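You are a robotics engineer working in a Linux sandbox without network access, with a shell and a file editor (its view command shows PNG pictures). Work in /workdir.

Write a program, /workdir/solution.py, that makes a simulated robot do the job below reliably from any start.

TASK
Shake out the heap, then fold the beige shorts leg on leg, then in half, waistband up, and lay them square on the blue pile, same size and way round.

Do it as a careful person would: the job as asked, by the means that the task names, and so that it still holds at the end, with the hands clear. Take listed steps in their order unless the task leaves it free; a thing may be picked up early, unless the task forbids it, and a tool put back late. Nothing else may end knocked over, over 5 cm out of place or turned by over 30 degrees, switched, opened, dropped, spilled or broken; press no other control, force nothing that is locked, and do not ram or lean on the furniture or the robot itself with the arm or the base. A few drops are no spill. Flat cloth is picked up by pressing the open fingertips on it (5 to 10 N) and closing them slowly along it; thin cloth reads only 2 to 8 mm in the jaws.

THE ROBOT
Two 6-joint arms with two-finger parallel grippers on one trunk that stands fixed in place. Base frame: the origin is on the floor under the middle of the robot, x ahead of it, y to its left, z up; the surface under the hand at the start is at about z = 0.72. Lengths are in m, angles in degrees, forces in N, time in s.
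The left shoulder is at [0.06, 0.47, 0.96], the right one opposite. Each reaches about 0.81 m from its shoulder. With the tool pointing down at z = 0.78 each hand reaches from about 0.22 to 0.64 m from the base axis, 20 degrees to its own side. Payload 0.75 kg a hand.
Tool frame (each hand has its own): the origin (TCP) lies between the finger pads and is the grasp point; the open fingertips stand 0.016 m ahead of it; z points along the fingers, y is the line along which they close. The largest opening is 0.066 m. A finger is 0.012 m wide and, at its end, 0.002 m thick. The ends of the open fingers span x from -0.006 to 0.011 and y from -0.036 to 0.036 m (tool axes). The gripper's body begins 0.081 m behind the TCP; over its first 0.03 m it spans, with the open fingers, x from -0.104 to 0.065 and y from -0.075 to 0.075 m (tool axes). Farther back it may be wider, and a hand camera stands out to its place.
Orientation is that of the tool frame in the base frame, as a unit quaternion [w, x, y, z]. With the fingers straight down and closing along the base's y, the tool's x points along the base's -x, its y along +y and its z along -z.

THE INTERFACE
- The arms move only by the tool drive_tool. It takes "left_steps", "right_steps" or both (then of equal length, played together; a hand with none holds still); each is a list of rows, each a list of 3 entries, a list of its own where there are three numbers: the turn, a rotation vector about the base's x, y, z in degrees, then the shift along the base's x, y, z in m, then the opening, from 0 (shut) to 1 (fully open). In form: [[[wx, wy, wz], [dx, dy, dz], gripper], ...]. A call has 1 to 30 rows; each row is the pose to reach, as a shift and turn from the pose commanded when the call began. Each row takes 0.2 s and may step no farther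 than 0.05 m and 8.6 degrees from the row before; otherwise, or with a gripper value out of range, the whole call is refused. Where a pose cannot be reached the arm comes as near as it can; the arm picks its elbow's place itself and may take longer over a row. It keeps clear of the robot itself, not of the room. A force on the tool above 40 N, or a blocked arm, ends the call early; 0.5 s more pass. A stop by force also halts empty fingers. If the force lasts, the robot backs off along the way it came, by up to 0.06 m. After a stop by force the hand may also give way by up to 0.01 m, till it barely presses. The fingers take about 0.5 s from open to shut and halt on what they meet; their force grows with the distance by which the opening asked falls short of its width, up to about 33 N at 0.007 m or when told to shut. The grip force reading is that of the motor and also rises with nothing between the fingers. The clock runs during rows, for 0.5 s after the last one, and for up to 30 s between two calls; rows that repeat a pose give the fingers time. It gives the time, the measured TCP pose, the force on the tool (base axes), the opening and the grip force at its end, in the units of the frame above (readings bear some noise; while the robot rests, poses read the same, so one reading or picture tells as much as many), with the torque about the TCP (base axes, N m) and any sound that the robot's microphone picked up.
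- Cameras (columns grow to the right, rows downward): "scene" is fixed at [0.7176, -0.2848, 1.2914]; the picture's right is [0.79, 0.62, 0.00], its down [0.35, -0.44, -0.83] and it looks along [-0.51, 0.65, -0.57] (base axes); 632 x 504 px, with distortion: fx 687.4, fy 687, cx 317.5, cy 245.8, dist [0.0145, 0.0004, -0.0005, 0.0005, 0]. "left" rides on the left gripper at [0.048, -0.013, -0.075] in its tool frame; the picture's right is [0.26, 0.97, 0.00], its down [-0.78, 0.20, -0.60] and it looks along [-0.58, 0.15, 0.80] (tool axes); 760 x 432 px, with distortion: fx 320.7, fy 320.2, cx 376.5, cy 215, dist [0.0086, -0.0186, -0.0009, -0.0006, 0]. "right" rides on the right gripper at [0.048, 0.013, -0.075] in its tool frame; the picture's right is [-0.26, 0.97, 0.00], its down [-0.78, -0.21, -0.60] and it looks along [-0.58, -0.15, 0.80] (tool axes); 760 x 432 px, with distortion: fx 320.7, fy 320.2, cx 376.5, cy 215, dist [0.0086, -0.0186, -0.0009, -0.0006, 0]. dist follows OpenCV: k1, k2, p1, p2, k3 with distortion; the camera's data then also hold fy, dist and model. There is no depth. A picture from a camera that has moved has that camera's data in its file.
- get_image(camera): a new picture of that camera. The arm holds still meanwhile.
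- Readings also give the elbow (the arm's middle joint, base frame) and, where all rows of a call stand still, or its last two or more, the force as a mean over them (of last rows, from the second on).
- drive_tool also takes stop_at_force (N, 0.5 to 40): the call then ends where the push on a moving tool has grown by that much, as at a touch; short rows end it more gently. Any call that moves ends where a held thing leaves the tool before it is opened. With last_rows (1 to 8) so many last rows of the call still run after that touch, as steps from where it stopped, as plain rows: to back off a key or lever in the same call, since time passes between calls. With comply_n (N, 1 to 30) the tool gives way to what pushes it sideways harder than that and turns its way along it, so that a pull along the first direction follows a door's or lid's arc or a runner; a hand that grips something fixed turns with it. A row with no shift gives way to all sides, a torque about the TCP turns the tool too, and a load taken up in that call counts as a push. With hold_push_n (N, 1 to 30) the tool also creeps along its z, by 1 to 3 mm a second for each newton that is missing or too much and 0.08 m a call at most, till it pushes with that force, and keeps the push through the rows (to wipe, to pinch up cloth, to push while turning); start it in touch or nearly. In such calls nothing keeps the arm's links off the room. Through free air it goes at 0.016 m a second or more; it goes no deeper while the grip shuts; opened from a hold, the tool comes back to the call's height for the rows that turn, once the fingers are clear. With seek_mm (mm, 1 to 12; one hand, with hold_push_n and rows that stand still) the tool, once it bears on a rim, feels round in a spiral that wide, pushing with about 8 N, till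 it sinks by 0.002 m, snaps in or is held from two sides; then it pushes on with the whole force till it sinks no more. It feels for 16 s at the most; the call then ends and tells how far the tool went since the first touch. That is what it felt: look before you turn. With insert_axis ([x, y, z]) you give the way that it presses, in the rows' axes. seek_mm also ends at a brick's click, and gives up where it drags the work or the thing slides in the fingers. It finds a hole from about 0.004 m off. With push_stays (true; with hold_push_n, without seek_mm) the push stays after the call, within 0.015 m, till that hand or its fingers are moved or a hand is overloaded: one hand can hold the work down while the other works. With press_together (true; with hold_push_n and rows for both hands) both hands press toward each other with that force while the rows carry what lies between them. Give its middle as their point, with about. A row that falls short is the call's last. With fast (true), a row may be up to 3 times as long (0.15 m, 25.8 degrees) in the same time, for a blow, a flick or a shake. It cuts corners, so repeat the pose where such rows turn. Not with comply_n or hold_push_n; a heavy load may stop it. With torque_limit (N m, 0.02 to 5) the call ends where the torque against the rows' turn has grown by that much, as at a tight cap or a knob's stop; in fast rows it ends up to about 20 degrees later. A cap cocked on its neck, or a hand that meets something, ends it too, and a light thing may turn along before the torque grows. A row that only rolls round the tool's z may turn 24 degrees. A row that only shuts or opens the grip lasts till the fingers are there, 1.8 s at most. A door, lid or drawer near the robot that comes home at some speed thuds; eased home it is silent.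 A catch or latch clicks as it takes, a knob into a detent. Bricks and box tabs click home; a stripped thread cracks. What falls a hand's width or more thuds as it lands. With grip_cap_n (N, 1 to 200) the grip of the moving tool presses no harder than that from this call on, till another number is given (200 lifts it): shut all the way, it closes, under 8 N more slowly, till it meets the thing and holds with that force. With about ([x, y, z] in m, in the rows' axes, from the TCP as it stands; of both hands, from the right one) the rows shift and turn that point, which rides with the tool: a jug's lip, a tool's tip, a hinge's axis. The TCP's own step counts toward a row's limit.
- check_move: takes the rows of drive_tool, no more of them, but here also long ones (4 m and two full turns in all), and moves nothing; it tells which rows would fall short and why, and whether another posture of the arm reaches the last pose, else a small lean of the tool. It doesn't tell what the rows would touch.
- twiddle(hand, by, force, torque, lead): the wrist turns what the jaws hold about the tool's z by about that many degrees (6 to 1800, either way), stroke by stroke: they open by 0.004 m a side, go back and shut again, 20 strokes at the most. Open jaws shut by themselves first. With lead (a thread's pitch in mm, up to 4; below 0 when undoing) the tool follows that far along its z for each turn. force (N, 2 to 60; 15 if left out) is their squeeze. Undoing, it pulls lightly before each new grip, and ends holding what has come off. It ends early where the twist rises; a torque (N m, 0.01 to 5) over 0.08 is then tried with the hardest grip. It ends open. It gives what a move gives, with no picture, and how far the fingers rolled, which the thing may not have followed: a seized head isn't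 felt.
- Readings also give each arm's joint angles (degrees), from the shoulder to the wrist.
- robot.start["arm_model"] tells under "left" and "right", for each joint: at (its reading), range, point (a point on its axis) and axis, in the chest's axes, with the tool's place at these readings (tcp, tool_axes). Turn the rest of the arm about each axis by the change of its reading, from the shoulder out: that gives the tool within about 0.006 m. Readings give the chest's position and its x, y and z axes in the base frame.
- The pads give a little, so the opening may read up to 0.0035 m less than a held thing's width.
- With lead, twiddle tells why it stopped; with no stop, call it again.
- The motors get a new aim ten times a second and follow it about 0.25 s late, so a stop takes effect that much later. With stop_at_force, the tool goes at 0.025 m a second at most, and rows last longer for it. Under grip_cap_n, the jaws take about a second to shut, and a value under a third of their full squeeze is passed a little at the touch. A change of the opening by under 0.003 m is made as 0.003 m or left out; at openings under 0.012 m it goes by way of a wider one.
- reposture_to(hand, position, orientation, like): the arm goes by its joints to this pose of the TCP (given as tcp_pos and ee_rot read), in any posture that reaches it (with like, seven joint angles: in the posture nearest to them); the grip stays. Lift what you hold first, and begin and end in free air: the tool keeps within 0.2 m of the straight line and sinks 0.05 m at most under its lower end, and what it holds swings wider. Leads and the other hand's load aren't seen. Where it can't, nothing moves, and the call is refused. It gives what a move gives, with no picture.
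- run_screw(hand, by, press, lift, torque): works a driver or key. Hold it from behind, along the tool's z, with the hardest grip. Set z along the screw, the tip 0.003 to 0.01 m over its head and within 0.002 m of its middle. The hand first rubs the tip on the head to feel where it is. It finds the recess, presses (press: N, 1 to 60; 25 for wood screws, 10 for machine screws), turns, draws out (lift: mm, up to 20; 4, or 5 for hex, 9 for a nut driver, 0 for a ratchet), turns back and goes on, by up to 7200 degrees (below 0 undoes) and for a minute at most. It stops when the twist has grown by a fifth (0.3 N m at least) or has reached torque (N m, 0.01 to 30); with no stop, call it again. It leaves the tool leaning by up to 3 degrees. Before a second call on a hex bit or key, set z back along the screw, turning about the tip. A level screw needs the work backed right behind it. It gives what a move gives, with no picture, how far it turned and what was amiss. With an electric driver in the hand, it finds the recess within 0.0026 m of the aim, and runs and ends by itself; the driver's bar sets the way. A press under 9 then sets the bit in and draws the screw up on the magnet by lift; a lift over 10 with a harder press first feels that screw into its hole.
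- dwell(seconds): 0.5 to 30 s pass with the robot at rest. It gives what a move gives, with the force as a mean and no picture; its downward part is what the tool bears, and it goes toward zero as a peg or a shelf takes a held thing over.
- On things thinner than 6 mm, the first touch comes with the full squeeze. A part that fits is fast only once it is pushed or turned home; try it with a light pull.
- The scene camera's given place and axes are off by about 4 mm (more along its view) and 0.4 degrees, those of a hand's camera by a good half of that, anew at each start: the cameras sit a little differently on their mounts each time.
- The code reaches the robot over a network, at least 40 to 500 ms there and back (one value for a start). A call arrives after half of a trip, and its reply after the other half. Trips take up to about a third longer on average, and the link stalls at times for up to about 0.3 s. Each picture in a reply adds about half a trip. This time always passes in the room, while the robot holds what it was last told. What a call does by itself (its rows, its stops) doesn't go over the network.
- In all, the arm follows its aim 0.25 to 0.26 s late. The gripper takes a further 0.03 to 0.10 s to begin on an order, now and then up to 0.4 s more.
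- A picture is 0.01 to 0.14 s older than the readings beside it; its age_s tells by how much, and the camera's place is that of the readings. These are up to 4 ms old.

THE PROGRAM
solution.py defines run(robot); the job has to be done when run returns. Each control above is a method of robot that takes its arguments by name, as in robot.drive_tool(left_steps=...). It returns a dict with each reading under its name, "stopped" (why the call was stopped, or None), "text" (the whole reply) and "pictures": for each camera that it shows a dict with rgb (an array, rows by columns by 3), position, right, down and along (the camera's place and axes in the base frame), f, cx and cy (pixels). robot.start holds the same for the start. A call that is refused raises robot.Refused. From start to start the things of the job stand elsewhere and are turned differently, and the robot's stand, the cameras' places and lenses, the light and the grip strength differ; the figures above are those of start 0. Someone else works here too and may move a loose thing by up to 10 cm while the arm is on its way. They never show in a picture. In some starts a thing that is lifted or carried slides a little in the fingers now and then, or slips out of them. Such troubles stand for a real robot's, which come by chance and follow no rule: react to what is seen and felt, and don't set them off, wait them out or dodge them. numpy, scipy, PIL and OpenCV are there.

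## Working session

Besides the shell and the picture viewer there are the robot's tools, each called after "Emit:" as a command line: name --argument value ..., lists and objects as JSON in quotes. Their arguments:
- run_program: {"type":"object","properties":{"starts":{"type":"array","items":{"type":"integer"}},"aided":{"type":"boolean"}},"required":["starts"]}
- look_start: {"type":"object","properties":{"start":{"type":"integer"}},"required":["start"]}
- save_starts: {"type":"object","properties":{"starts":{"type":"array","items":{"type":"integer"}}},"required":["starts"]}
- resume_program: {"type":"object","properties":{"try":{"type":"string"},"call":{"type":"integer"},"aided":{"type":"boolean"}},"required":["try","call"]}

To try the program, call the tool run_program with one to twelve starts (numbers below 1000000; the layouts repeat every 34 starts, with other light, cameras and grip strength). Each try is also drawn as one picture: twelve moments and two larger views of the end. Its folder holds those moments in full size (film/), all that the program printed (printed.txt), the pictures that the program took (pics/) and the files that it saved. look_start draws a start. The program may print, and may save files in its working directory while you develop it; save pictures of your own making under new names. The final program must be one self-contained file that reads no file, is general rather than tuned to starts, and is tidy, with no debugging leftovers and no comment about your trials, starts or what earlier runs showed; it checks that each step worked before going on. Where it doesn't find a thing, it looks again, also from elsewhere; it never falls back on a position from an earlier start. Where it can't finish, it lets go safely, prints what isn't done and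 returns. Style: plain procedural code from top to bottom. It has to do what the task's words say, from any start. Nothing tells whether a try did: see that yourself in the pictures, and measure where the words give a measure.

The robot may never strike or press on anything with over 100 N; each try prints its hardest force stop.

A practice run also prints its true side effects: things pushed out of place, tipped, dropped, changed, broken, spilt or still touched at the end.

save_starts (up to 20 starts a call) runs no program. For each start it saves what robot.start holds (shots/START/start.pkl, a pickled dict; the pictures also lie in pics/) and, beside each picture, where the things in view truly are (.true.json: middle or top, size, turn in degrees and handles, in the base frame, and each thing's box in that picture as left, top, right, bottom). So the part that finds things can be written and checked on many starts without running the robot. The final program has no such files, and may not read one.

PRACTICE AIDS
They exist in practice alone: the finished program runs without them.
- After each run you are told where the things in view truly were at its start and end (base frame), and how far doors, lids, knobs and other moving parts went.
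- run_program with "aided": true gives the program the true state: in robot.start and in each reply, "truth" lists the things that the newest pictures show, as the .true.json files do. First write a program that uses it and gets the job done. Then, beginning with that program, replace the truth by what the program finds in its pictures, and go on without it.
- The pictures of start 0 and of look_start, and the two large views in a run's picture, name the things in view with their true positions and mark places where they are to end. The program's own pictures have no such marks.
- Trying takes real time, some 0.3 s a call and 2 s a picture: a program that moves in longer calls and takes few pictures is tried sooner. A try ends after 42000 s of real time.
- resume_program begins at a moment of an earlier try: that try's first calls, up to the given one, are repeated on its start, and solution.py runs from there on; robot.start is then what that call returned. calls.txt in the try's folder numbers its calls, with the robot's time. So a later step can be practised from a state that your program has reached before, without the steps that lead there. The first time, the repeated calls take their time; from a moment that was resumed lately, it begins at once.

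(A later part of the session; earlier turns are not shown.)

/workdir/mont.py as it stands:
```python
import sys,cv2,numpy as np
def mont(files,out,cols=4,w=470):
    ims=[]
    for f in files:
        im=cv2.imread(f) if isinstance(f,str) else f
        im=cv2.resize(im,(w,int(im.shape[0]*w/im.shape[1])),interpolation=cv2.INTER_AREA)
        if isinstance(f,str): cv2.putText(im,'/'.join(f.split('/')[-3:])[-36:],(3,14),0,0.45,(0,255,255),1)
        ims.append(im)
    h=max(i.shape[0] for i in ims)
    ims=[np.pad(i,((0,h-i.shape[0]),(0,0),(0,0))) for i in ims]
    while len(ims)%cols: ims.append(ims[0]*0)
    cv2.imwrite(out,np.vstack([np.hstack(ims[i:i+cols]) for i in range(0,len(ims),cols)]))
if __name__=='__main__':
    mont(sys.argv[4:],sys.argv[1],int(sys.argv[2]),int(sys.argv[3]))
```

```bash
cd /workdir/dev; sed -n 308,350p d_job.py; cat b_see.py
```

```text
        if not shake(['left'], 2):
            return False
        dev_hang()  # DEV
        move({'left': [dangle(goal + offset, z, wrist, step) for offset, z, step in curve]})
        for offset, aim, height in peeling:
            move({'left': [dangle(goal + offset, 0.875, wrist, 0.04)]})
            S['hints'], S['middle'] = [fingertip('left')[:2]], goal + [0.1, 0.08]
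            if not holds(['left']):
                return False
            tag('fan%d' % (100 * offset[1]))  # DEV
            cloth, bare = find_cloth(look({'right': goal + aim}, height))
            for corner in far_corners(cloth, bare, goal)[:1] if cloth is not None else ():
                if pinch({'right': corner_bite('right', corner, 0, leans=range(24, 46, 4))}, cloth, opening=0.72):
                    S['facing'] = {'left': 90, 'right': 90}
                    return holds(HANDS)
        tag('x')  # DEV
        move({'right': [rest_way('right')]})
    return False


def lay_flat():
    """Flings the shorts out between the pile and the clutter, and lets go."""
    board = box_corners(S['fit']['board'])[2]
    lane = np.array([max(0.31, S['near'] + 0.08), min(board[1] - 0.225, np.clip(S['room'][0] + 0.24, 0.07, 0.13)), 5])
    laid = fling(lane)
    S['hints'], S['middle'] = [fingertip(h)[:2] + [-0.03, INSET * SIDE[h]] for h in HANDS], within(lane, (0.1, 0))
    if laid:
        release(HANDS, np.array([-0.9, 0.0]))
    return laid


def see_flat():
    """The shorts as they were laid out, the waistband's ends and how open they lie; None if they are not there."""
    tag('flat')  # DEV
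    cloth, bare = find_cloth(look({h: S['middle'] + [0.01, 0.16 * SIDE[h]] for h in HANDS}, 0.58))
    if cloth is None:
        return None
    left, right = S['hints'] = waist_ends(cloth, *S['hints'])
    shape = [(0.0, 0.18), (0.2, 0.24), (0.4, 0.24), (0.4, -0.24), (0.2, -0.24), (0.0, -0.18)]
    covered = 1 - bare[polygon_mask(within(np.r_[(left + right) / 2, heading(left - right) - 90], shape))].mean()
    note('flat', left, right, float(np.linalg.norm(left - right)), float(covered)); truth('flat')  # DEV
    return cloth, left, right, covered


# ---------------------------------------------------------------- cameras

def finger_mask(h, shape):
    """Pixels of a hand's picture that its own fingers hide."""
    mask = np.zeros(shape, np.uint8)
    if h in HANDS:
        fingers = OPEN_FINGERS if S['reply'][h + '_width'] > HALF_OPENING else SHUT_FINGERS
        mask = cv2.dilate(cv2.fillPoly(mask, [np.array(finger) for finger in fingers], 1), disc(16))
    return (mask[:, ::-1] if h == 'right' else mask) > 0


def disc(radius):
    return cv2.getStructuringElement(cv2.MORPH_ELLIPSE, (2 * int(radius) + 1,) * 2)


def colour_kinds(rgb):
    """The colour class of each pixel, with red and blue balanced on the table's green."""
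    r, g, b = cv2.split(cv2.GaussianBlur(rgb, (0, 0), 1.0) + 3)
    burnt = (r > 250) & (g > 245)
    green = (r < 0.95 * g) & (b < g) & (r + b < 1.82 * g) & (g > 60)
    if green.sum() > 2000:
        gain = np.clip(np.sqrt(1.08 / np.median(b[green] / r[green])), 0.92, 1.05)
        r, b = r / gain, b * gain
    kind = np.zeros(r.shape, np.uint8)
    kind[(b > 1.06 * r) & (b > 1.02 * g) & (b > 35)] = GREY_BLUE
    kind[(b > 1.3 * r) & (b > 1.2 * g) & (b > 35)] = BLUE
    kind[(r < 0.95 * g) & (b < 0.99 * g) & (r + b < 1.86 * g) & (g > 28)] = GREEN
    kind[(r > 0.96 * g) & (b < 0.93 * r) & (r > 45) | burnt] = TAN
    return kind


def make_view(h, picture):
    """A picture with its colour classes and the joint readings that go with it."""
    view = dict(picture, hand=h, place=np.array(picture['position'], float),
                axes=np.array([picture['right'], picture['down'], picture['along']], float),
                lens=np.array([[picture['f'], 0, picture['cx']], [0, picture['fy'], picture['cy']], [0, 0, 1]]),
                dist=np.array(picture['dist'], float))
    view['given'] = view['place'], view['axes']
    if h in HANDS:
        sign = -SIDE[h]
        view['joints'] = np.array(S['reply'][h + '_joint angles'])[[0, 1, 3, 4, 5, 6]] * [sign, 1, 1, sign, 1, sign]
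    view['kind'] = colour_kinds(np.asarray(picture['rgb'], np.float32))
    view['kind'][finger_mask(h, view['kind'].shape)] = HIDDEN
    view['rim'] = green_rim(view)
    return view


def camera_rays(view, pixels):
    flat = cv2.undistortPoints(np.array(pixels, float).reshape(-1, 1, 2), view['lens'], view['dist']).reshape(-1, 2)
    return unit(np.c_[flat, np.ones(len(flat))])


def project(view, points):
    local = (np.asarray(points) - view['place']) @ view['axes'].T
    depth = np.maximum(local[..., 2], 1e-4)
    x, y = np.clip(local[..., 0] / depth, -9, 9), np.clip(local[..., 1] / depth, -9, 9)
    k1, k2, p1, p2, k3 = view['dist']
    r = np.minimum(x * x + y * y, 2.5)
    gain = 1 + k1 * r + k2 * r ** 2 + k3 * r ** 3
    return np.stack([view['cx'] + view['f'] * (x * gain + 2 * p1 * x * y + p2 * (r + 2 * x * x)),
                     view['cy'] + view['fy'] * (y * gain + p1 * (r + 2 * y * y) + 2 * p2 * x * y)], -1)


def green_rim(view):
    """Rays to the borders of the table's green, and the normal of the plane each border runs in."""
    green = cv2.morphologyEx(np.uint8(view['kind'] == GREEN), cv2.MORPH_OPEN, disc(1))
    clear = cv2.erode(np.uint8(~np.isin(view['kind'], (HIDDEN, BLUE))), disc(5), borderValue=0)
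    here, ahead = [np.zeros((1, 2))], [np.ones((1, 2))]
    for line in cv2.findContours(green, cv2.RETR_LIST, cv2.CHAIN_APPROX_NONE)[0]:
        line = line[:, 0]
        if len(line) > 100:
            after, before = np.roll(line, -8, 0), np.roll(line, 8, 0)
            straight = np.linalg.norm((after + before) / 2 - line, axis=1) < 1.3
            keep = straight & (clear[line[:, 1], line[:, 0]] > 0) & (np.arange(len(line)) % 5 == 0)
            along = unit(after - before)
            border = line + 0.5 * along[:, ::-1] * [-1, 1]
            here.append(border[keep])
            ahead.append((border + along)[keep])
    rays = camera_rays(view, np.vstack(here))
    return rays, unit(np.cross(rays, camera_rays(view, np.vstack(ahead))))


def box_corners(box):
    """Corners of (x, y, length, width, yaw), anticlockwise."""
    half = np.array([[1, 1], [-1, 1], [-1, -1], [1, -1]]) * box[2:4] / 2
    return box[:2] + half[:, :1] * towards(box[4]) + half[:, 1:] * towards(box[4] + 90)


def landmarks(place, table, board):
    """The edges of table and board that border on green as seen from place: their two ends."""
    edges = []
    for box, top in ((table, TABLE), (board, TABLE + BOARD_THICKNESS)):
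        if box is not None:
            corners = box_corners(box)
            for a, b in zip(corners, np.roll(corners, -1, 0)):
                z = TABLE if (place[:2] - a) @ towards(heading(b - a) - 90) > 0 else top
                edges.append([at(a, z), at(b, z)][::1 if box is table else -1])
    return np.array(edges)


def match_edges(view, place, axes, edges, tolerance):
    """For each border ray, the edge it lies on, or -1."""
    rays, normals = view['rim'][0] @ axes, view['rim'][1] @ axes
    a, b = edges[:, 0] - place, edges[:, 1] - place
    planes = unit(np.cross(a, b))
    miss = np.abs(rays @ planes.T)
    miss[(rays @ np.cross(planes, a).T < 0) | (rays @ np.cross(b, planes).T < 0) | (normals @ planes.T < 0.975)] = 9
    return np.where(miss.min(1) < tolerance, miss.argmin(1), -1)


def edge_misses(view, place, axes, edges, match):
    planes = unit(np.cross(edges[:, 0] - place, edges[:, 1] - place))
    return (view['rim'][0][match >= 0] @ axes * planes[match[match >= 0]]).sum(1)


def true_camera(view, errors):
    """Place and axes of a camera, and how far its tool is off, given joint and mount errors."""
    place, axes = view['given']
    shift, turn = np.zeros(3), np.eye(3)
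    if 'joints' in view:
        read, true = forward(view['hand'], view['joints']), forward(view['hand'], view['joints'] + errors[6:])
        shift, turn = true[0] - read[0], true[1] @ read[1].T
        place = true[0] + turn @ (place - read[0])
    axes = cv2.Rodrigues(np.radians(errors[3:6]))[0] @ axes @ turn.T
    return place + errors[:3] @ axes, axes, shift


def calibrate(views, tolerances):
    """Fits the table, the board and each camera's errors so that all views agree on their edges."""
    mount = [0.0025] * 3 + [0.25] * 3
    spread = {'table': [0.05, 0.2, 0.05, 0.2, 1], 'board': [0.02] * 4 + [5], 'scene': [0.004] * 3 + [0.4] * 3,
              'left': mount + [1, 1, 1, 3, 3, 3], 'right': mount + [1, 1, 1, 3, 3, 3]}
    fit = S['fit']
    names = list(fit)
    cuts = np.cumsum([len(fit[name]) for name in names])[:-1]
    scale = np.concatenate([spread[name] for name in names])
    prior = np.concatenate([fit[name] * (name in ('table', 'board')) for name in names])

    def sights(x):
        guess = dict(zip(names, np.split(x, cuts)))
        for view in views:
            place, axes, shift = true_camera(view, guess[view['hand']])
            yield (view, place, axes, landmarks(place, guess['table'], guess.get('board'))), shift

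    def misfit(x, matches, weights, tolerance):
        parts = [(x - prior) / scale]
        for (sight, shift), match, weight in zip(sights(x), matches, weights):
            parts += [weight * np.arcsinh(edge_misses(*sight, match) * 8 / tolerance), shift / 0.012]
        return np.concatenate(parts)

    x = np.concatenate([fit[name] for name in names])
    for tolerance in tolerances:
        matches = [match_edges(*sight, tolerance) for sight, _ in sights(x)]
        weights = [np.sqrt(4 / (12 + np.bincount(m + 1)))[m[m >= 0] + 1] for m in matches]
        x = least_squares(misfit, x, x_scale=scale, max_nfev=4, args=(matches, weights, tolerance)).x
    fit.update(zip(names, np.split(x, cuts)))
    for view in views:
        view['place'], view['axes'], _ = true_camera(view, fit[view['hand']])


def settle(view):
    """Applies the calibration to a new view and trims its turn to the edges that it shows."""
    place, axes, _ = true_camera(view, S['fit'][view['hand']])
    edges = landmarks(place, S['fit']['table'], None)
    match = match_edges(view, place, axes, edges, 0.015)
    weight = np.sqrt(4 / (30 + np.bincount(match + 1)))[match[match >= 0] + 1]

    def misfit(turn):
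        misses = edge_misses(view, place, cv2.Rodrigues(turn)[0] @ axes, edges, match)
        return np.r_[weight * np.arcsinh(misses / 0.003), turn / 0.003]

    view['place'], view['axes'] = place, cv2.Rodrigues(least_squares(misfit, np.zeros(3), x_scale=0.003).x)[0] @ axes
    return view


# ---------------------------------------------------------------- maps of the table top

def to_cell(xy):
    return (np.asarray(xy)[..., :2] - MAP_ORIGIN) / CELL


def to_table(cell):
    return np.asarray(cell) * CELL + MAP_ORIGIN


def cells_of(mask):
    return to_table(np.argwhere(mask)[:, ::-1])


def polygon_mask(corners):
    return cv2.fillPoly(np.zeros(MAP_SHAPE, np.uint8), [np.int32(np.round(to_cell(corners)))], 1) > 0


def box_mask(box, margin=0.0):
    return polygon_mask(box_corners(box + np.array([0, 0, 2, 2, 0]) * margin))


def morph(mask, operation, radius):
    return cv2.morphologyEx(np.uint8(mask), operation, disc(round(radius / CELL))) > 0


def depth_in(mask):
    """How far inside the mask each cell lies; below zero outside."""
    inside, outside = (cv2.distanceTransform(np.uint8(part), cv2.DIST_L2, 5) for part in (mask, ~mask))
    return (inside - outside) * CELL


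def sample(mask, points):
    cell = np.clip(np.round(to_cell(points)).astype(int), 0, np.array(MAP_SHAPE[::-1]) - 1)
    return mask[cell[..., 1], cell[..., 0]]


def top_view(view, z, layer='kind'):
    """The picture as it falls on the level z, cell by cell."""
    rows, columns = np.mgrid[1.5:MAP_SHAPE[0]:4, 1.5:MAP_SHAPE[1]:4]
    pixels = project(view, np.dstack([to_table(np.dstack([columns, rows])), np.full(rows.shape, z)]))
    pixels = cv2.resize(np.float32(pixels), MAP_SHAPE[::-1])
    return cv2.remap(view[layer], pixels, None, cv2.INTER_NEAREST, borderValue=HIDDEN)


def blobs(mask):
    """The filled connected parts of a mask, largest first."""
    lines = cv2.findContours(np.uint8(mask), cv2.RETR_EXTERNAL, cv2.CHAIN_APPROX_NONE)[0]
    lines = sorted((line for line in lines if cv2.contourArea(line) * CELL ** 2 > 0.004), key=cv2.contourArea)
    return [cv2.drawContours(np.zeros(MAP_SHAPE, np.uint8), [line], 0, 1, -1) > 0 for line in lines[::-1]]


def outline(mask):
    lines = cv2.findContours(np.uint8(mask), cv2.RETR_EXTERNAL, cv2.CHAIN_APPROX_NONE)[0]
    return to_table(max(lines, key=len)[::-1, 0])


def fit_box(mask):
    """The smallest box around a mask, its length running away from the robot."""
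    centre, size, yaw = cv2.minAreaRect(np.float32(outline(mask)))
    quarters = round(yaw / 90)
    return np.array([*centre, *np.roll(size, quarters) + CELL, yaw - 90 * quarters])


def guess_table(views):
    """A first box around the green that the views show."""
    kinds = np.array([top_view(view, TABLE) for view in views])
    found = blobs((kinds == GREEN).sum(0) > 0.4 * (kinds != HIDDEN).sum(0))
    if not found:
        return None
    green = cells_of(found[0])
    near, far = np.percentile(green[:, 0], [10, 90]) @ np.array([[9, -1], [-1, 9]]) / 8
    rays = [(view['place'], view['rim'][0] @ view['axes']) for view in views]
    ys = np.concatenate([place[1] + (TABLE - place[2]) * (ray[:, 1] / ray[:, 2])[ray[:, 2] < -0.4] for place, ray in rays])
    right, left = np.percentile(ys, [2.5, 99])
    return np.array([(near + far) / 2, (left + right) / 2, far - near, left - right, 0])


def find_pile(views):
    """Where the top of the blue pile is, or None."""
    kinds = np.array([top_view(view, TABLE + PILE_HEIGHT - 0.005) for view in views])
    blue = np.isin(kinds, (BLUE, GREY_BLUE)).sum(0) > 2 * np.isin(kinds, (GREEN, TAN)).sum(0)
    deep = (kinds == BLUE).sum(0) / np.maximum((kinds != HIDDEN).sum(0), 1)
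    found = [blob for blob in blobs(morph(blue & box_mask(S['fit']['table']), cv2.MORPH_OPEN, 0.008))
             if deep[blob].sum() * CELL ** 2 > 0.015]
    return max(found, key=lambda blob: deep[blob].mean(), default=None)


def guess_board(views, pile):
    """A first box around the board under the pile."""
    kinds = np.array([top_view(view, TABLE + BOARD_THICKNESS) for view in views])
    wood = (kinds == TAN).sum(0) > np.maximum(2 * (kinds == GREEN).sum(0), 0.2 * (kinds != HIDDEN).sum(0))
    board = morph(wood & box_mask(pile, 0.035) | box_mask(pile, 0.004), cv2.MORPH_CLOSE, 0.01)
    return fit_box(morph(board, cv2.MORPH_OPEN, 0.06))
```

```bash
cd /workdir/dev; cat c_find.py; cat devlib.py e17.py mock.py build.sh edit.py lg.sh; cat brief.py
```

```text
def find_cloth(views):
    """Where the beige cloth covers the table, and where bare table was seen."""
    kinds = np.array([top_view(view, TABLE + 0.006) for view in views])
    bare = morph((kinds == GREEN).any(0), cv2.MORPH_OPEN, 0.004)
    tan = (kinds == TAN).any(0) & ~bare & box_mask(S['fit']['table'], -0.006) & ~box_mask(S['fit']['board'], 0.008)
    found = blobs(morph(morph(tan, cv2.MORPH_CLOSE, 0.002), cv2.MORPH_OPEN, 0.002))
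    warmth = np.zeros(MAP_SHAPE)
    for view, kind in zip(views, kinds):
        rgb = top_view(view, TABLE + 0.006, 'rgb') + 3.0
        warmth += (kind == TAN) * (1 - rgb[..., 2] / rgb[..., 0])
    warmth /= np.maximum((kinds == TAN).sum(0), 1)
    found = [blob for blob in found if cells_of(blob)[:, 1].min() < S['fit']['board'][1]]
    return max(found, key=lambda blob: (warmth[blob] ** 2).sum()) if found else None, bare


def find_corners(cloth, bare):
    """The corners of the cloth's outline that stand against bare table."""
    line = outline(cloth)
    length = np.r_[0, np.cumsum(np.linalg.norm(np.diff(line[::2], axis=0), axis=1))]
    line = np.stack([np.interp(np.arange(0, length[-1], CELL), length, axis) for axis in line[::2].T], 1)
    back, ahead = unit(np.roll(line, 7, 0) - line), unit(np.roll(line, -7, 0) - line)
    opening = (heading(back.T) - heading(ahead.T)) % 360
    near_bare = morph(bare, cv2.MORPH_DILATE, 0.008)
    corners = []
    for i in np.flatnonzero(opening < 140):
        if np.roll(opening, 8 - i)[:17].argmin() != 8:
            continue
        arms = [line[(i + way_round * np.arange(3, 17)) % len(line)] for way_round in (1, -1)]
        edges = [unit(arm[7:].mean(0) - arm[:7].mean(0)) for arm in arms]
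        angle = (heading(edges[1]) - heading(edges[0])) % 360
        if not 40 < angle < 135 or sample(near_bare, np.vstack(arms)).mean() < 0.8:
            continue
        reach = np.linalg.solve(np.array([edges[0], -edges[1]]).T, arms[1].mean(0) - arms[0].mean(0))
        point = arms[0].mean(0) + reach[0] * edges[0]
        runs = []
        for way_round, edge in zip((1, -1), edges):
            rest = line[(i + way_round * np.arange(4, 120)) % len(line)] - point
            astray = np.abs(rest @ towards(heading(edge) + 90)) > 0.002 + 0.1 * np.abs(rest @ edge)
            runs.append(CELL * (4 + np.r_[astray, True].argmax()))
        ring = point + 0.045 * towards(np.arange(0, 360, 5)).T
        corners.append({'point': point, 'edges': edges, 'angle': angle, 'runs': runs,
                        'blunt': np.linalg.norm(line - point, axis=1).min(), 'crowd': sample(cloth, ring).mean()})
    return corners


def find_clutter(views, cloth):
    """What stands on the table to the right of the cloth, within reach."""
    kinds = np.array([top_view(view, TABLE + CLUTTER_HEIGHT) for view in views])
    other = np.isin(kinds, (0, BLUE, GREY_BLUE)).sum(0) > 3 * np.isin(kinds, (GREEN, TAN)).sum(0) + 1
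    clutter = np.zeros(MAP_SHAPE, bool)
    for blob in blobs(morph(other & box_mask(S['fit']['table'], -0.06), cv2.MORPH_OPEN, 0.02)):
        if cells_of(blob)[:, 1].max() < cells_of(cloth)[:, 1].mean() and cells_of(blob)[:, 0].min() < 0.7:
            clutter |= blob
    return clutter


def roundness(corner):
    """Small for the sharp square corner of a waistband, large for a fold."""
    return corner['blunt'] / 0.002 + abs(corner['angle'] - 90) / 12 + abs(corner['crowd'] - 0.26) / 0.04


def edge_point(cloth, point, outward, lane=0.012):
    """Where the cloth ends on the way outward through point."""
    along, across = np.meshgrid(np.arange(-0.07, 0.07, CELL), np.linspace(-lane, lane, 7))
    inside = sample(cloth, point + along[..., None] * outward + across[..., None] * towards(heading(outward) + 90))
    return point + outward * (along[inside].max() if inside.any() else 0.0)


def tip_of(mask, angle):
    """The point of a mask that lies farthest towards angle."""
    line = outline(mask)
    reach = line @ towards(angle)
    return line[reach > reach.max() - 0.003].mean(0)


def edge_line(cloth, a, b):
    """A place on the edge that runs about from a to b with the cloth on its left, headed along it."""
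    outward = towards(heading(b - a) - 90)
    edge = np.array([edge_point(cloth, a + (b - a) * s, outward, CELL) for s in np.linspace(0.08, 0.92, 20)])
    fit = cv2.fitLine(np.float32(edge), cv2.DIST_L1, 0, 1e-4, 1e-4).ravel()
    return np.r_[fit[2:], heading(fit[:2] * np.sign(fit[:2] @ (b - a)))]


def waist_ends(cloth, left, right):
    """The two ends of the waistband's edge, which lies towards the robot from about left to about right."""
    edge, ends = edge_line(cloth, left, right), []
    outward = towards(edge[2] - 90)
    for guess, sideways in ((left, -towards(edge[2])), (right, towards(edge[2]))):
        end = within(edge, (seen_from(edge, guess)[0], 0.024))
        end = edge_point(cloth, end, sideways, 0.006) + 0.024 * outward
        ends.append(edge_point(cloth, end - 0.022 * sideways, outward) + 0.022 * sideways)
    return ends


def inseams(view, point, down):
    """The left and the right leg's inner edge abreast of point: the borders of the darkest line along the legs."""
    offsets = np.arange(0.1, -0.1, -CELL)
    line = point + offsets[:, None] * towards(heading(down) + 90)
    strip = sample(top_view(view, TABLE + 0.006, 'rgb')[..., 0], line + np.arange(-0.016, 0.017, CELL)[:, None, None] * down)
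    dark = cv2.morphologyEx(strip, cv2.MORPH_BLACKHAT, np.ones((1, 35))).mean(0) * (1 - (offsets / 0.1) ** 2)
    runs = np.flatnonzero(np.diff(np.r_[False, dark >= dark.max() / 2, False])).reshape(-1, 2)
    return line[max(runs, key=lambda run: (dark[run[0]:run[1]] ** 2).sum()) - [0, 1]]


def fold_corner(cloth, guess):
    """Where the second fold is to meet the first one, headed down the legs of the doubled shorts."""
    for _ in range(2):
        fold = edge_line(cloth, *within(guess, [(-0.25, 0), (0.06, 0)]))
        waist = edge_line(cloth, *within(guess, [(-RISE, 0.18), (-RISE, 0.04)]))
        guess = np.r_[within(fold, (seen_from(fold, waist[:2])[0] + S['pile'][2] + BEND, 0)), fold[2]]
    return guess


def cloth_shift(view, cloth, point, level):
    """How far the cloth's outline near point lies from its place in the map; None if it is gone."""
    kind, centre, span = top_view(view, level + 0.008), tuple(np.round(to_cell(point))), 12
    tan = (kind == TAN) & ~box_mask(S['fit']['board'], 0.012)
    seen = cv2.getRectSubPix(np.float32(tan) - np.isin(kind, (GREEN, BLUE, GREY_BLUE)), (49, 49), centre)
    if np.abs(seen).sum() < 200:
        return np.zeros(2)
    known = cv2.getRectSubPix(np.float32(cloth) * 2 - 1, (49 + 2 * span,) * 2, centre)
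    agreement = cv2.matchTemplate(known, seen, cv2.TM_CCORR).ravel() / np.abs(seen).sum()
    shifts = (span - np.mgrid[:2 * span + 1, :2 * span + 1][::-1].reshape(2, -1).T) * CELL
    best = np.argmax(agreement - 2.5 * np.linalg.norm(shifts, axis=1))
    note('track', np.round(shifts[best] * 1000), float(agreement[best]))  # DEV
    return shifts[best] if agreement[best] > 0.55 else None


def cloth_evidence(views, level):
    """Cell by cell, 1 where the views show cloth at this level, -1 where they show none, 0 where they can't tell."""
    seen = np.zeros(MAP_SHAPE, np.float32)
    for view in views:
        kind, eye = top_view(view, level), view['place']
        board, top = (polygon_mask(eye[:2] + (line - eye[:2]) * (eye[2] - level) / (eye[2] - TABLE - height))
                      for line, height in ((box_corners(S['fit']['board']), BOARD_THICKNESS),
                                           (within(S['goal'], S['shape']), PILE_HEIGHT)))
        wood = morph(board & ~top, cv2.MORPH_DILATE, 0.006)
        seen += np.float32((kind == TAN) & ~wood) - np.isin(kind, (GREEN, BLUE))
    return np.clip(seen, -1, 1)


def find_shape(views, guess, pivot, stiffness):
    """The place near guess of cloth with the pile's outline; it turns freely about pivot, and shifts against stiffness."""
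    on_pile = sample(box_mask(S['pile']), within(guess, 0.7 * S['shape'])).mean()
    seen = cv2.GaussianBlur(cloth_evidence(views, TABLE + 0.012 + PILE_HEIGHT * on_pile), (0, 0), 4)
    half, span, fits = 125, 35, []
    patch = cv2.getRectSubPix(seen, (2 * (half + span) + 1,) * 2, tuple(to_cell(guess)))
    shifts = (np.mgrid[:2 * span + 1, :2 * span + 1][::-1].reshape(2, -1).T - span) * CELL
    for turn in range(-25, 26):
        line = np.int32(np.round(within(np.array([half, half, guess[2] + turn]), S['shape'] / CELL)))
        stencil = cv2.fillPoly(np.zeros((2 * half + 1,) * 2, np.float32), [line], 1)
        swing = within(np.r_[pivot, turn], guess[:2] - pivot) - guess[:2]
        score = cv2.matchTemplate(patch, stencil, cv2.TM_CCORR).ravel() - stiffness * ((shifts - swing) ** 2).sum(1) / CELL ** 2
        fits.append((score.max() - 0.3 * turn ** 2, guess + np.r_[shifts[score.argmax()], turn]))
    return max(fits, key=lambda fit: fit[0])[1]
import time,pickle,warnings
warnings.filterwarnings('ignore')
T0=time.time(); TR={}; LOG=[]; D={'tag':'survey'}
def note(*a):
    with open('log.txt','a') as f: print('[%d|%.1f]'%(time.time()-T0,S['reply']['time_s']),*[np.round(x,3).tolist() if isinstance(x,(np.ndarray,float)) else x for x in a],file=f)
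def report(tag,hands=HANDS):
    r=S['reply']
    for h in hands:
        m=measured(h); note(tag,h,m[0],'err',np.round((m[0]-S[h][0])*1000).astype(int),'r',np.round(np.degrees((S[h][1].inv()*m[1]).as_rotvec()),1),'Fz',r[h+'_force'][2],'w',r[h+'_width']*1000,'g',r[h+'_grasp_force'])
def absorb(r):
    for t in r.get('truth',[]) or []:
        if t['name'].startswith('folded') and t['centre'][2]<0.745: continue
        TR[t['name']]=t
def truth(tag=''):
    t=TR.get('beige shorts')
    if t: note('  TRUTH',tag,t['own_corners'],'neck',t['neck'],'top',t['top_z'],'open',t['lies_open'],{k:v for k,v in t.items() if k not in('name','box','own_corners','neck','centre','top_z','lies_open','corners')} or '',t['corners'] if tag in('folded','end') else '')
    return t
def tag(t): D['tag']=t
def record(h,r,tag=None):
    absorb(r)
    LOG.append(dict(h=h,tag=tag or D['tag'],truth=dict(TR),t=S['reply']['time_s'],reply={k:v for k,v in S['reply'].items() if k not in('pictures','text','truth')}))
    pickle.dump(LOG,open('log.pkl','wb'))
    pickle.dump({k:v for k,v in S.items() if k in('fit','near','room','pile','middle','hints')},open('state.pkl','wb'))
def snap(h,tag):
    r=S['robot'].get_image(camera=h); record(h,r,tag); return truth(tag) if any(t['name']=='beige shorts' for t in r.get('truth') or []) else None
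def dev_start():
    robot=S['robot']
    for h in HANDS+('scene',): record(h,robot.start,'start')
    n=which(robot); D['v']=v=STARTS.index(n) if n in STARTS else 0; D['n']=n; globals().update(variant(v)); note('start',n,variant(v))
def dev_corner(corners,idx,every=None,held=None):
    t=TR.get('beige shorts')
    def miss(c): return min(np.linalg.norm(c['point']-t['own_corners'][i][:2]) for i in idx) if t else 0
    truth(D['tag'])
    for c in (corners if every is None else every)[:6]: note('   corner','*' if miss(c)<.033 else ' ',c['point'],round(c['angle']),'round',round(roundness(c),1),'runs',np.array(c['runs']),'span',0. if held is None else float(np.linalg.norm(at(c['point'],TABLE)-held)))
    if corners and miss(corners[0])>0.033: note('VISION WRONG',corners[0]['point'])
    return [c for c in corners if miss(c)<=0.033]
STARTS=[0,1,6,8,12,14,10,21,3,5,17,27]
def variant(v): return dict(OPEN_B=(1.0,0.8,1.0,0.72,1.0,0.72,0.8,0.8,1.0,0.8,1.0,0.72)[v],LEAST_B=(0,0,0,90,0,90,0,0,0,0,0,50)[v],OPEN_N=(0.8,0.72,1.0)[v%3],LEAST_N=(0,90,0)[v%3])
def dev_corners(): return TR['beige shorts']['own_corners']+[TR['beige shorts']['neck']] if 'beige shorts' in TR else np.zeros((4,3))
def dev_hang():
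    t=snap('scene','hang')
    if t: c=np.array(t['own_corners']); note('hang W2az',round(heading(c[2]-c[3])),'H1',round(heading(c[0]-c[3])),'H2',round(heading(c[1]-c[3])))
import sys,pickle,json,numpy as np,os,time
from scipy.spatial.transform import Rotation as Rot
sys.path.insert(0,'/workdir/dev')
import lib0
from u import runlog,load
class R:
    class Refused(Exception): pass
    def __init__(s,n):
        s.start=pickle.load(open(f'/workdir/shots/{n}/start.pkl','rb')); s.r=dict(s.start); s.n=n; s.L=[e for e in runlog(9,n) if e['tag']=='survey']
        s.c={h:(np.array(s.r[h+'_tcp_pos']),Rot.from_quat(np.roll(s.r[h+'_ee_rot'],-1))) for h in('left','right')}; s.t=time.time()
    def drive_tool(s,fast=False,**k):
        r=dict(s.r); n=0
        if time.time()-s.t>1.2: print('   compute',round(time.time()-s.t,1),g['D']['tag'])
        assert not (fast and 'hold_push_n' in k)
        for h in('left','right'):
            rows=k.get(h+'_steps')
            if rows is None: continue
            assert 1<=len(rows)<=30 and n in(0,len(rows)); n=len(rows)
            p0,R0=s.c[h];pp,RR=p0,R0;bad=0
            for w,d,gr in rows:
                p=p0+d;Q=Rot.from_rotvec(np.radians(w))*R0
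                assert np.linalg.norm(p-pp)<=(0.15 if fast else 0.05) and np.degrees((Q*RR.inv()).magnitude())<=(25.8 if fast else 8.6)
                if not lib0.ok(h,p,Q) and not bad: print(s.n,'t',round(r['time_s'],1),g['D']['tag'],'unreach',h,p.round(3),lib0.ik(h,p,Q));bad=1
                pp,RR=p,Q
            if 'hold_push_n' in k: p=p-[0,0,0.003]
            s.c[h]=(p-[0,0,0.005*('hold_push_n' in k)],Q)
            r[h+'_tcp_pos']=p.tolist();r[h+'_ee_rot']=lib0.r2q(Q);r[h+'_width']=max(gr*0.066,0.004)
        if s.L: r.update({k:v for k,v in s.L[0]['reply'].items() if 'joint' in k})
        r['time_s']+=0.2*n+0.7;s.r=r;s.t=time.time();return dict(r)
    def get_image(s,camera):
        if s.L: s.last=s.L.pop(0)
        s.r['time_s']+=0.3
        return {'pictures':{camera:load(s.last['file'])},'truth':[]}
def fake(g):
    real=g['find_cloth']; rp=g['find_pile']; S=g['S']; A=np.array
    def find_cloth(views):
        t=g['D']['tag']
        if t=='survey': g['KEEP']=real(views[-2:]); return real(views)
        if t=='heap':
            w=A(r.last['truth']['beige shorts']['own_corners'][3][:2]); sg=1 if w[0]>S['middle'][0] else -1; w=w+sg*0.016*g['towards'](18)
            P=[w,w+sg*.15*g['towards'](153),w+sg*.21*g['towards'](198),w+sg*.15*g['towards'](243)]; S['hints']=[w]
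        if t[:3]=='fan': h=S['hints'][0]; P=[h+[0,-.1],h+[-.285,-.02],h+[-.24,.2],h+[-.1,.15]]
        D=g['DOUBLED']; F=np.r_[D[1:],(D*[1,-1])[:0:-1]]
        if t=='flat': a,b=S['hints']; g['FP']=np.r_[(a+b)/2,g['heading'](a-b)-90]; P=g['within'](g['FP'],F+[.278,0])
        if t[:3]=='gap': F[[1,-1],1]=0; P=g['within'](g['FP'],F+[.235-.035*int(t[3]),0])
        if t=='doubled': P=g['within'](g['doubled_place'](),D)
        if t=='folded': P=g['within'](g['folded_place'](),[[0,0],[.275,0],[.275,-.18],[.21,-.2],[.21,-.31],[0,-.27]])
        m=g['polygon_mask'](A(P)); return m,~m
    g['find_cloth']=find_cloth; g['cloth_shift']=lambda *a:np.zeros(2); g['find_pile']=lambda v:rp(v) if g['D']['tag']=='survey' else g['box_mask'](S['pile'])
    g['settle']=lambda v:v; g['find_shape']=lambda v,sh,gs,p:gs+A([.012,-.012,-3])*(g['D']['tag']=='end'); g['MOCK']=1; g['inseams']=lambda v,p,d:(p,p)
os.chdir('/workdir/tmp')
for n in map(int,sys.argv[1:]):
    if os.path.exists('log.txt'): os.remove('log.txt')
    g={};exec(compile(open('/workdir/solution.py').read(),'/workdir/solution.py','exec'),g); r=R(n); fake(g); g['run'](r); print(n,'time',round(r.r['time_s']),g['D']['tag']); os.system('grep -E "no tool|[0-9]] (place|inseams|ridge)" log.txt | uniq -f1 | cut -c1-150')
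#!/bin/bash
cd /workdir; cat dev/a_arm.py dev/b_see.py dev/c_find.py dev/d_job.py dev/devlib.py dev/ids.py dev/$1.py > solution.py; python3 -m py_compile solution.py
import re
def swap(s,name,new):
    m=re.search(r'^def %s\(.*?(?=^def |^# ----|\Z)'%name,s,re.S|re.M); assert m,name
    return s[:m.start()]+(new.strip('\n')+'\n\n\n' if new else '')+s[m.end():]
def rep(s,a,b):
    assert s.count(a)==1,(s.count(a),a)
    return s.replace(a,b)
#!/bin/bash
# usage: lg.sh run start [grep]
grep -E "${3:-.}" runs/$1_start$2/log.txt | sed -E 's/, /,/g; s/\[[0-9]+\|/[/; s/\b0\././g; s/ \(the readings.*//; s/the commanded pose is now.*//; s/ err \[[^]]*\]//; s/ Fz [-.0-9]*//' | cut -c1-${4:-170}
import re,sys
run=sys.argv[1]
for s in sys.argv[2].split(','):
    out=[]
    for l in open(f'/workdir/runs/{run}_start{s}/log.txt'):
        m=re.match(r'\[\d+\|([\d.]+)\] +(\w+) ?(.*)',l); t,k,r=float(m[1]),m[2],m[3]; n=re.findall(r'-?\d+\.?\d*',r)
        if k=='start': out.append(re.sub(r"[' {}]",'',r.split(' ',1)[1]))
        if k=='TRUTH' and r.startswith('fan'): out.append(r.split()[0])
        if k=='VISION': out.append('WRONG')
        if k=='flat': out.append('F%d %s/%s'%(t,n[4],n[5]))
        if k=='inseams': out.append('I hem%s,%s rest%s gap%s'%(n[0],n[1],n[2],n[7]))
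        if k=='span': out.append('span%s/%s'%(n[0],n[1]))
        if k=='no': out.append('NOTOOL')
        if k=='doubled': out.append('D%d'%t); break
    print(s,' '.join(out).replace('0.','.'))
```

```bash
cd /workdir/dev; cat t_top.py; cat u.py; python3 t_top.py 21 0,14,10,27 doubled,folded,end 0.32,0.32 3 420
```

```text
from t_base import *
run=int(sys.argv[1]); want=sys.argv[3].split(','); box=list(map(float,sys.argv[4].split(','))); ims=[]
for s in map(int,sys.argv[2].split(',')):
    L=runlog(run,s); S['fit']=pickle.load(open(f'/workdir/runs/{run:03d}_start{s}/state.pkl','rb'))['fit']; groups=[]; last=None
    for e in L:
        if e['tag'] in want and e['h']!='scene':
            if e['tag']!=last: groups.append([])
            groups[-1].append(e)
        last=e['tag']
    for g in groups:
        W=[settle(V(e)) for e in g]; z=0.77 if g[0]['tag'] in('end','pile','check') else 0.726; im=rgbmap(W,z); t=g[-1]['truth'].get('beige shorts'); c=np.array(t['centre'][:2])
        if z>.75: c=np.array(g[-1]['truth']['pile board']['centre'][:2])
        for i,p in enumerate(t['own_corners']): cv2.circle(im,cp(p),4,[(255,255,0),(0,255,255),(255,0,0),(255,0,255)][i],1)
        ims.append(lab(cv2.resize(pic(np.pad(im,((0,200),(0,200),(0,0))),max(c[0]-box[0],.08),max(c[0]-box[0],.08)+2*box[0],c[1]-box[1],c[1]+box[1]),(int(box[1]*2000),int(box[0]*2000))),'%d %s %.0f'%(s,g[0]['tag'],g[0]['t'])))
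mont(ims,'/workdir/tmp/a.png',int(sys.argv[5]),int(sys.argv[6]))
import json,cv2,numpy as np,glob,sys
sys.path.insert(0,'/workdir')
from mont import mont
def load(p):
    p=p.replace('.png','').replace('.json','')
    c=json.load(open(p+'.json'))
    for k in('position','right','down','along','dist'): c[k]=np.array(c[k],float)
    c['rgb']=cv2.imread(p+'.png')[:,:,::-1].copy()
    return c
def proj(c,P):
    P=np.asarray(P,float);d=P-c['position']
    z=np.maximum(d@c['along'],1e-4);x=d@c['right']/z;y=d@c['down']/z
    k1,k2,p1,p2,k3=c['dist'];r=np.minimum(x*x+y*y,2.5);g=1+k1*r+k2*r*r+k3*r**3
    return np.stack([c['cx']+c['f']*(x*g+2*p1*x*y+p2*(r+2*x*x)),c['cy']+c['fy']*(y*g+p1*(r+2*y*y)+2*p2*x*y)],-1)
def unproj(c,uv,z):
    K=np.array([[c['f'],0,c['cx']],[0,c['fy'],c['cy']],[0,0,1]])
    n=cv2.undistortPoints(np.array(uv,float).reshape(-1,1,2),K,c['dist']).reshape(-1,2)
    d=n[:,:1]*c['right']+n[:,1:]*c['down']+c['along']
    return c['position']+d*((z-c['position'][2])/d[:,2])[:,None]
def ortho(c,z=0.72,x0=0.1,x1=1.0,y0=-0.6,y1=1.1,s=0.002,grid=True):
    X,Y=np.meshgrid(np.arange(x1,x0,-s),np.arange(y1,y0,-s),indexing='ij')
    uv=proj(c,np.stack([X,Y,X*0+z],-1)).astype(np.float32)
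    im=cv2.remap(c['rgb'][:,:,::-1],uv[...,0],uv[...,1],cv2.INTER_LINEAR)
    if grid:
        for x in np.arange(np.ceil(x0*10),x1*10):
            for y in np.arange(np.ceil(y0*10),y1*10):
                cv2.drawMarker(im,(int(round((y1-y/10)/s)),int(round((x1-x/10)/s))),(0,0,255),0,5)
            cv2.putText(im,'%.1f'%(x/10),(0,int((x1-x/10)/s)),0,0.4,(0,255,255))
        for y in np.arange(np.ceil(y0*10),y1*10): cv2.putText(im,'%.1f'%(y/10),(int((y1-y/10)/s)-8,im.shape[0]-4),0,0.4,(0,255,255))
    return im
import pickle
def runlog(run,s):
    d=f'/workdir/runs/{run:03d}_start{s}'; L=pickle.load(open(d+'/log.pkl','rb'))
    fs={h:sorted(glob.glob(d+f'/pics/*_{h}.png')) for h in('left','right','scene')}
    for e in L: e['file']=fs[e['h']].pop(0)
    return L
def lab(im,t):
    im=im.copy(); cv2.putText(im,t,(4,24),0,0.8,(0,0,0),4); cv2.putText(im,t,(4,24),0,0.8,(0,255,255),2); return im
```

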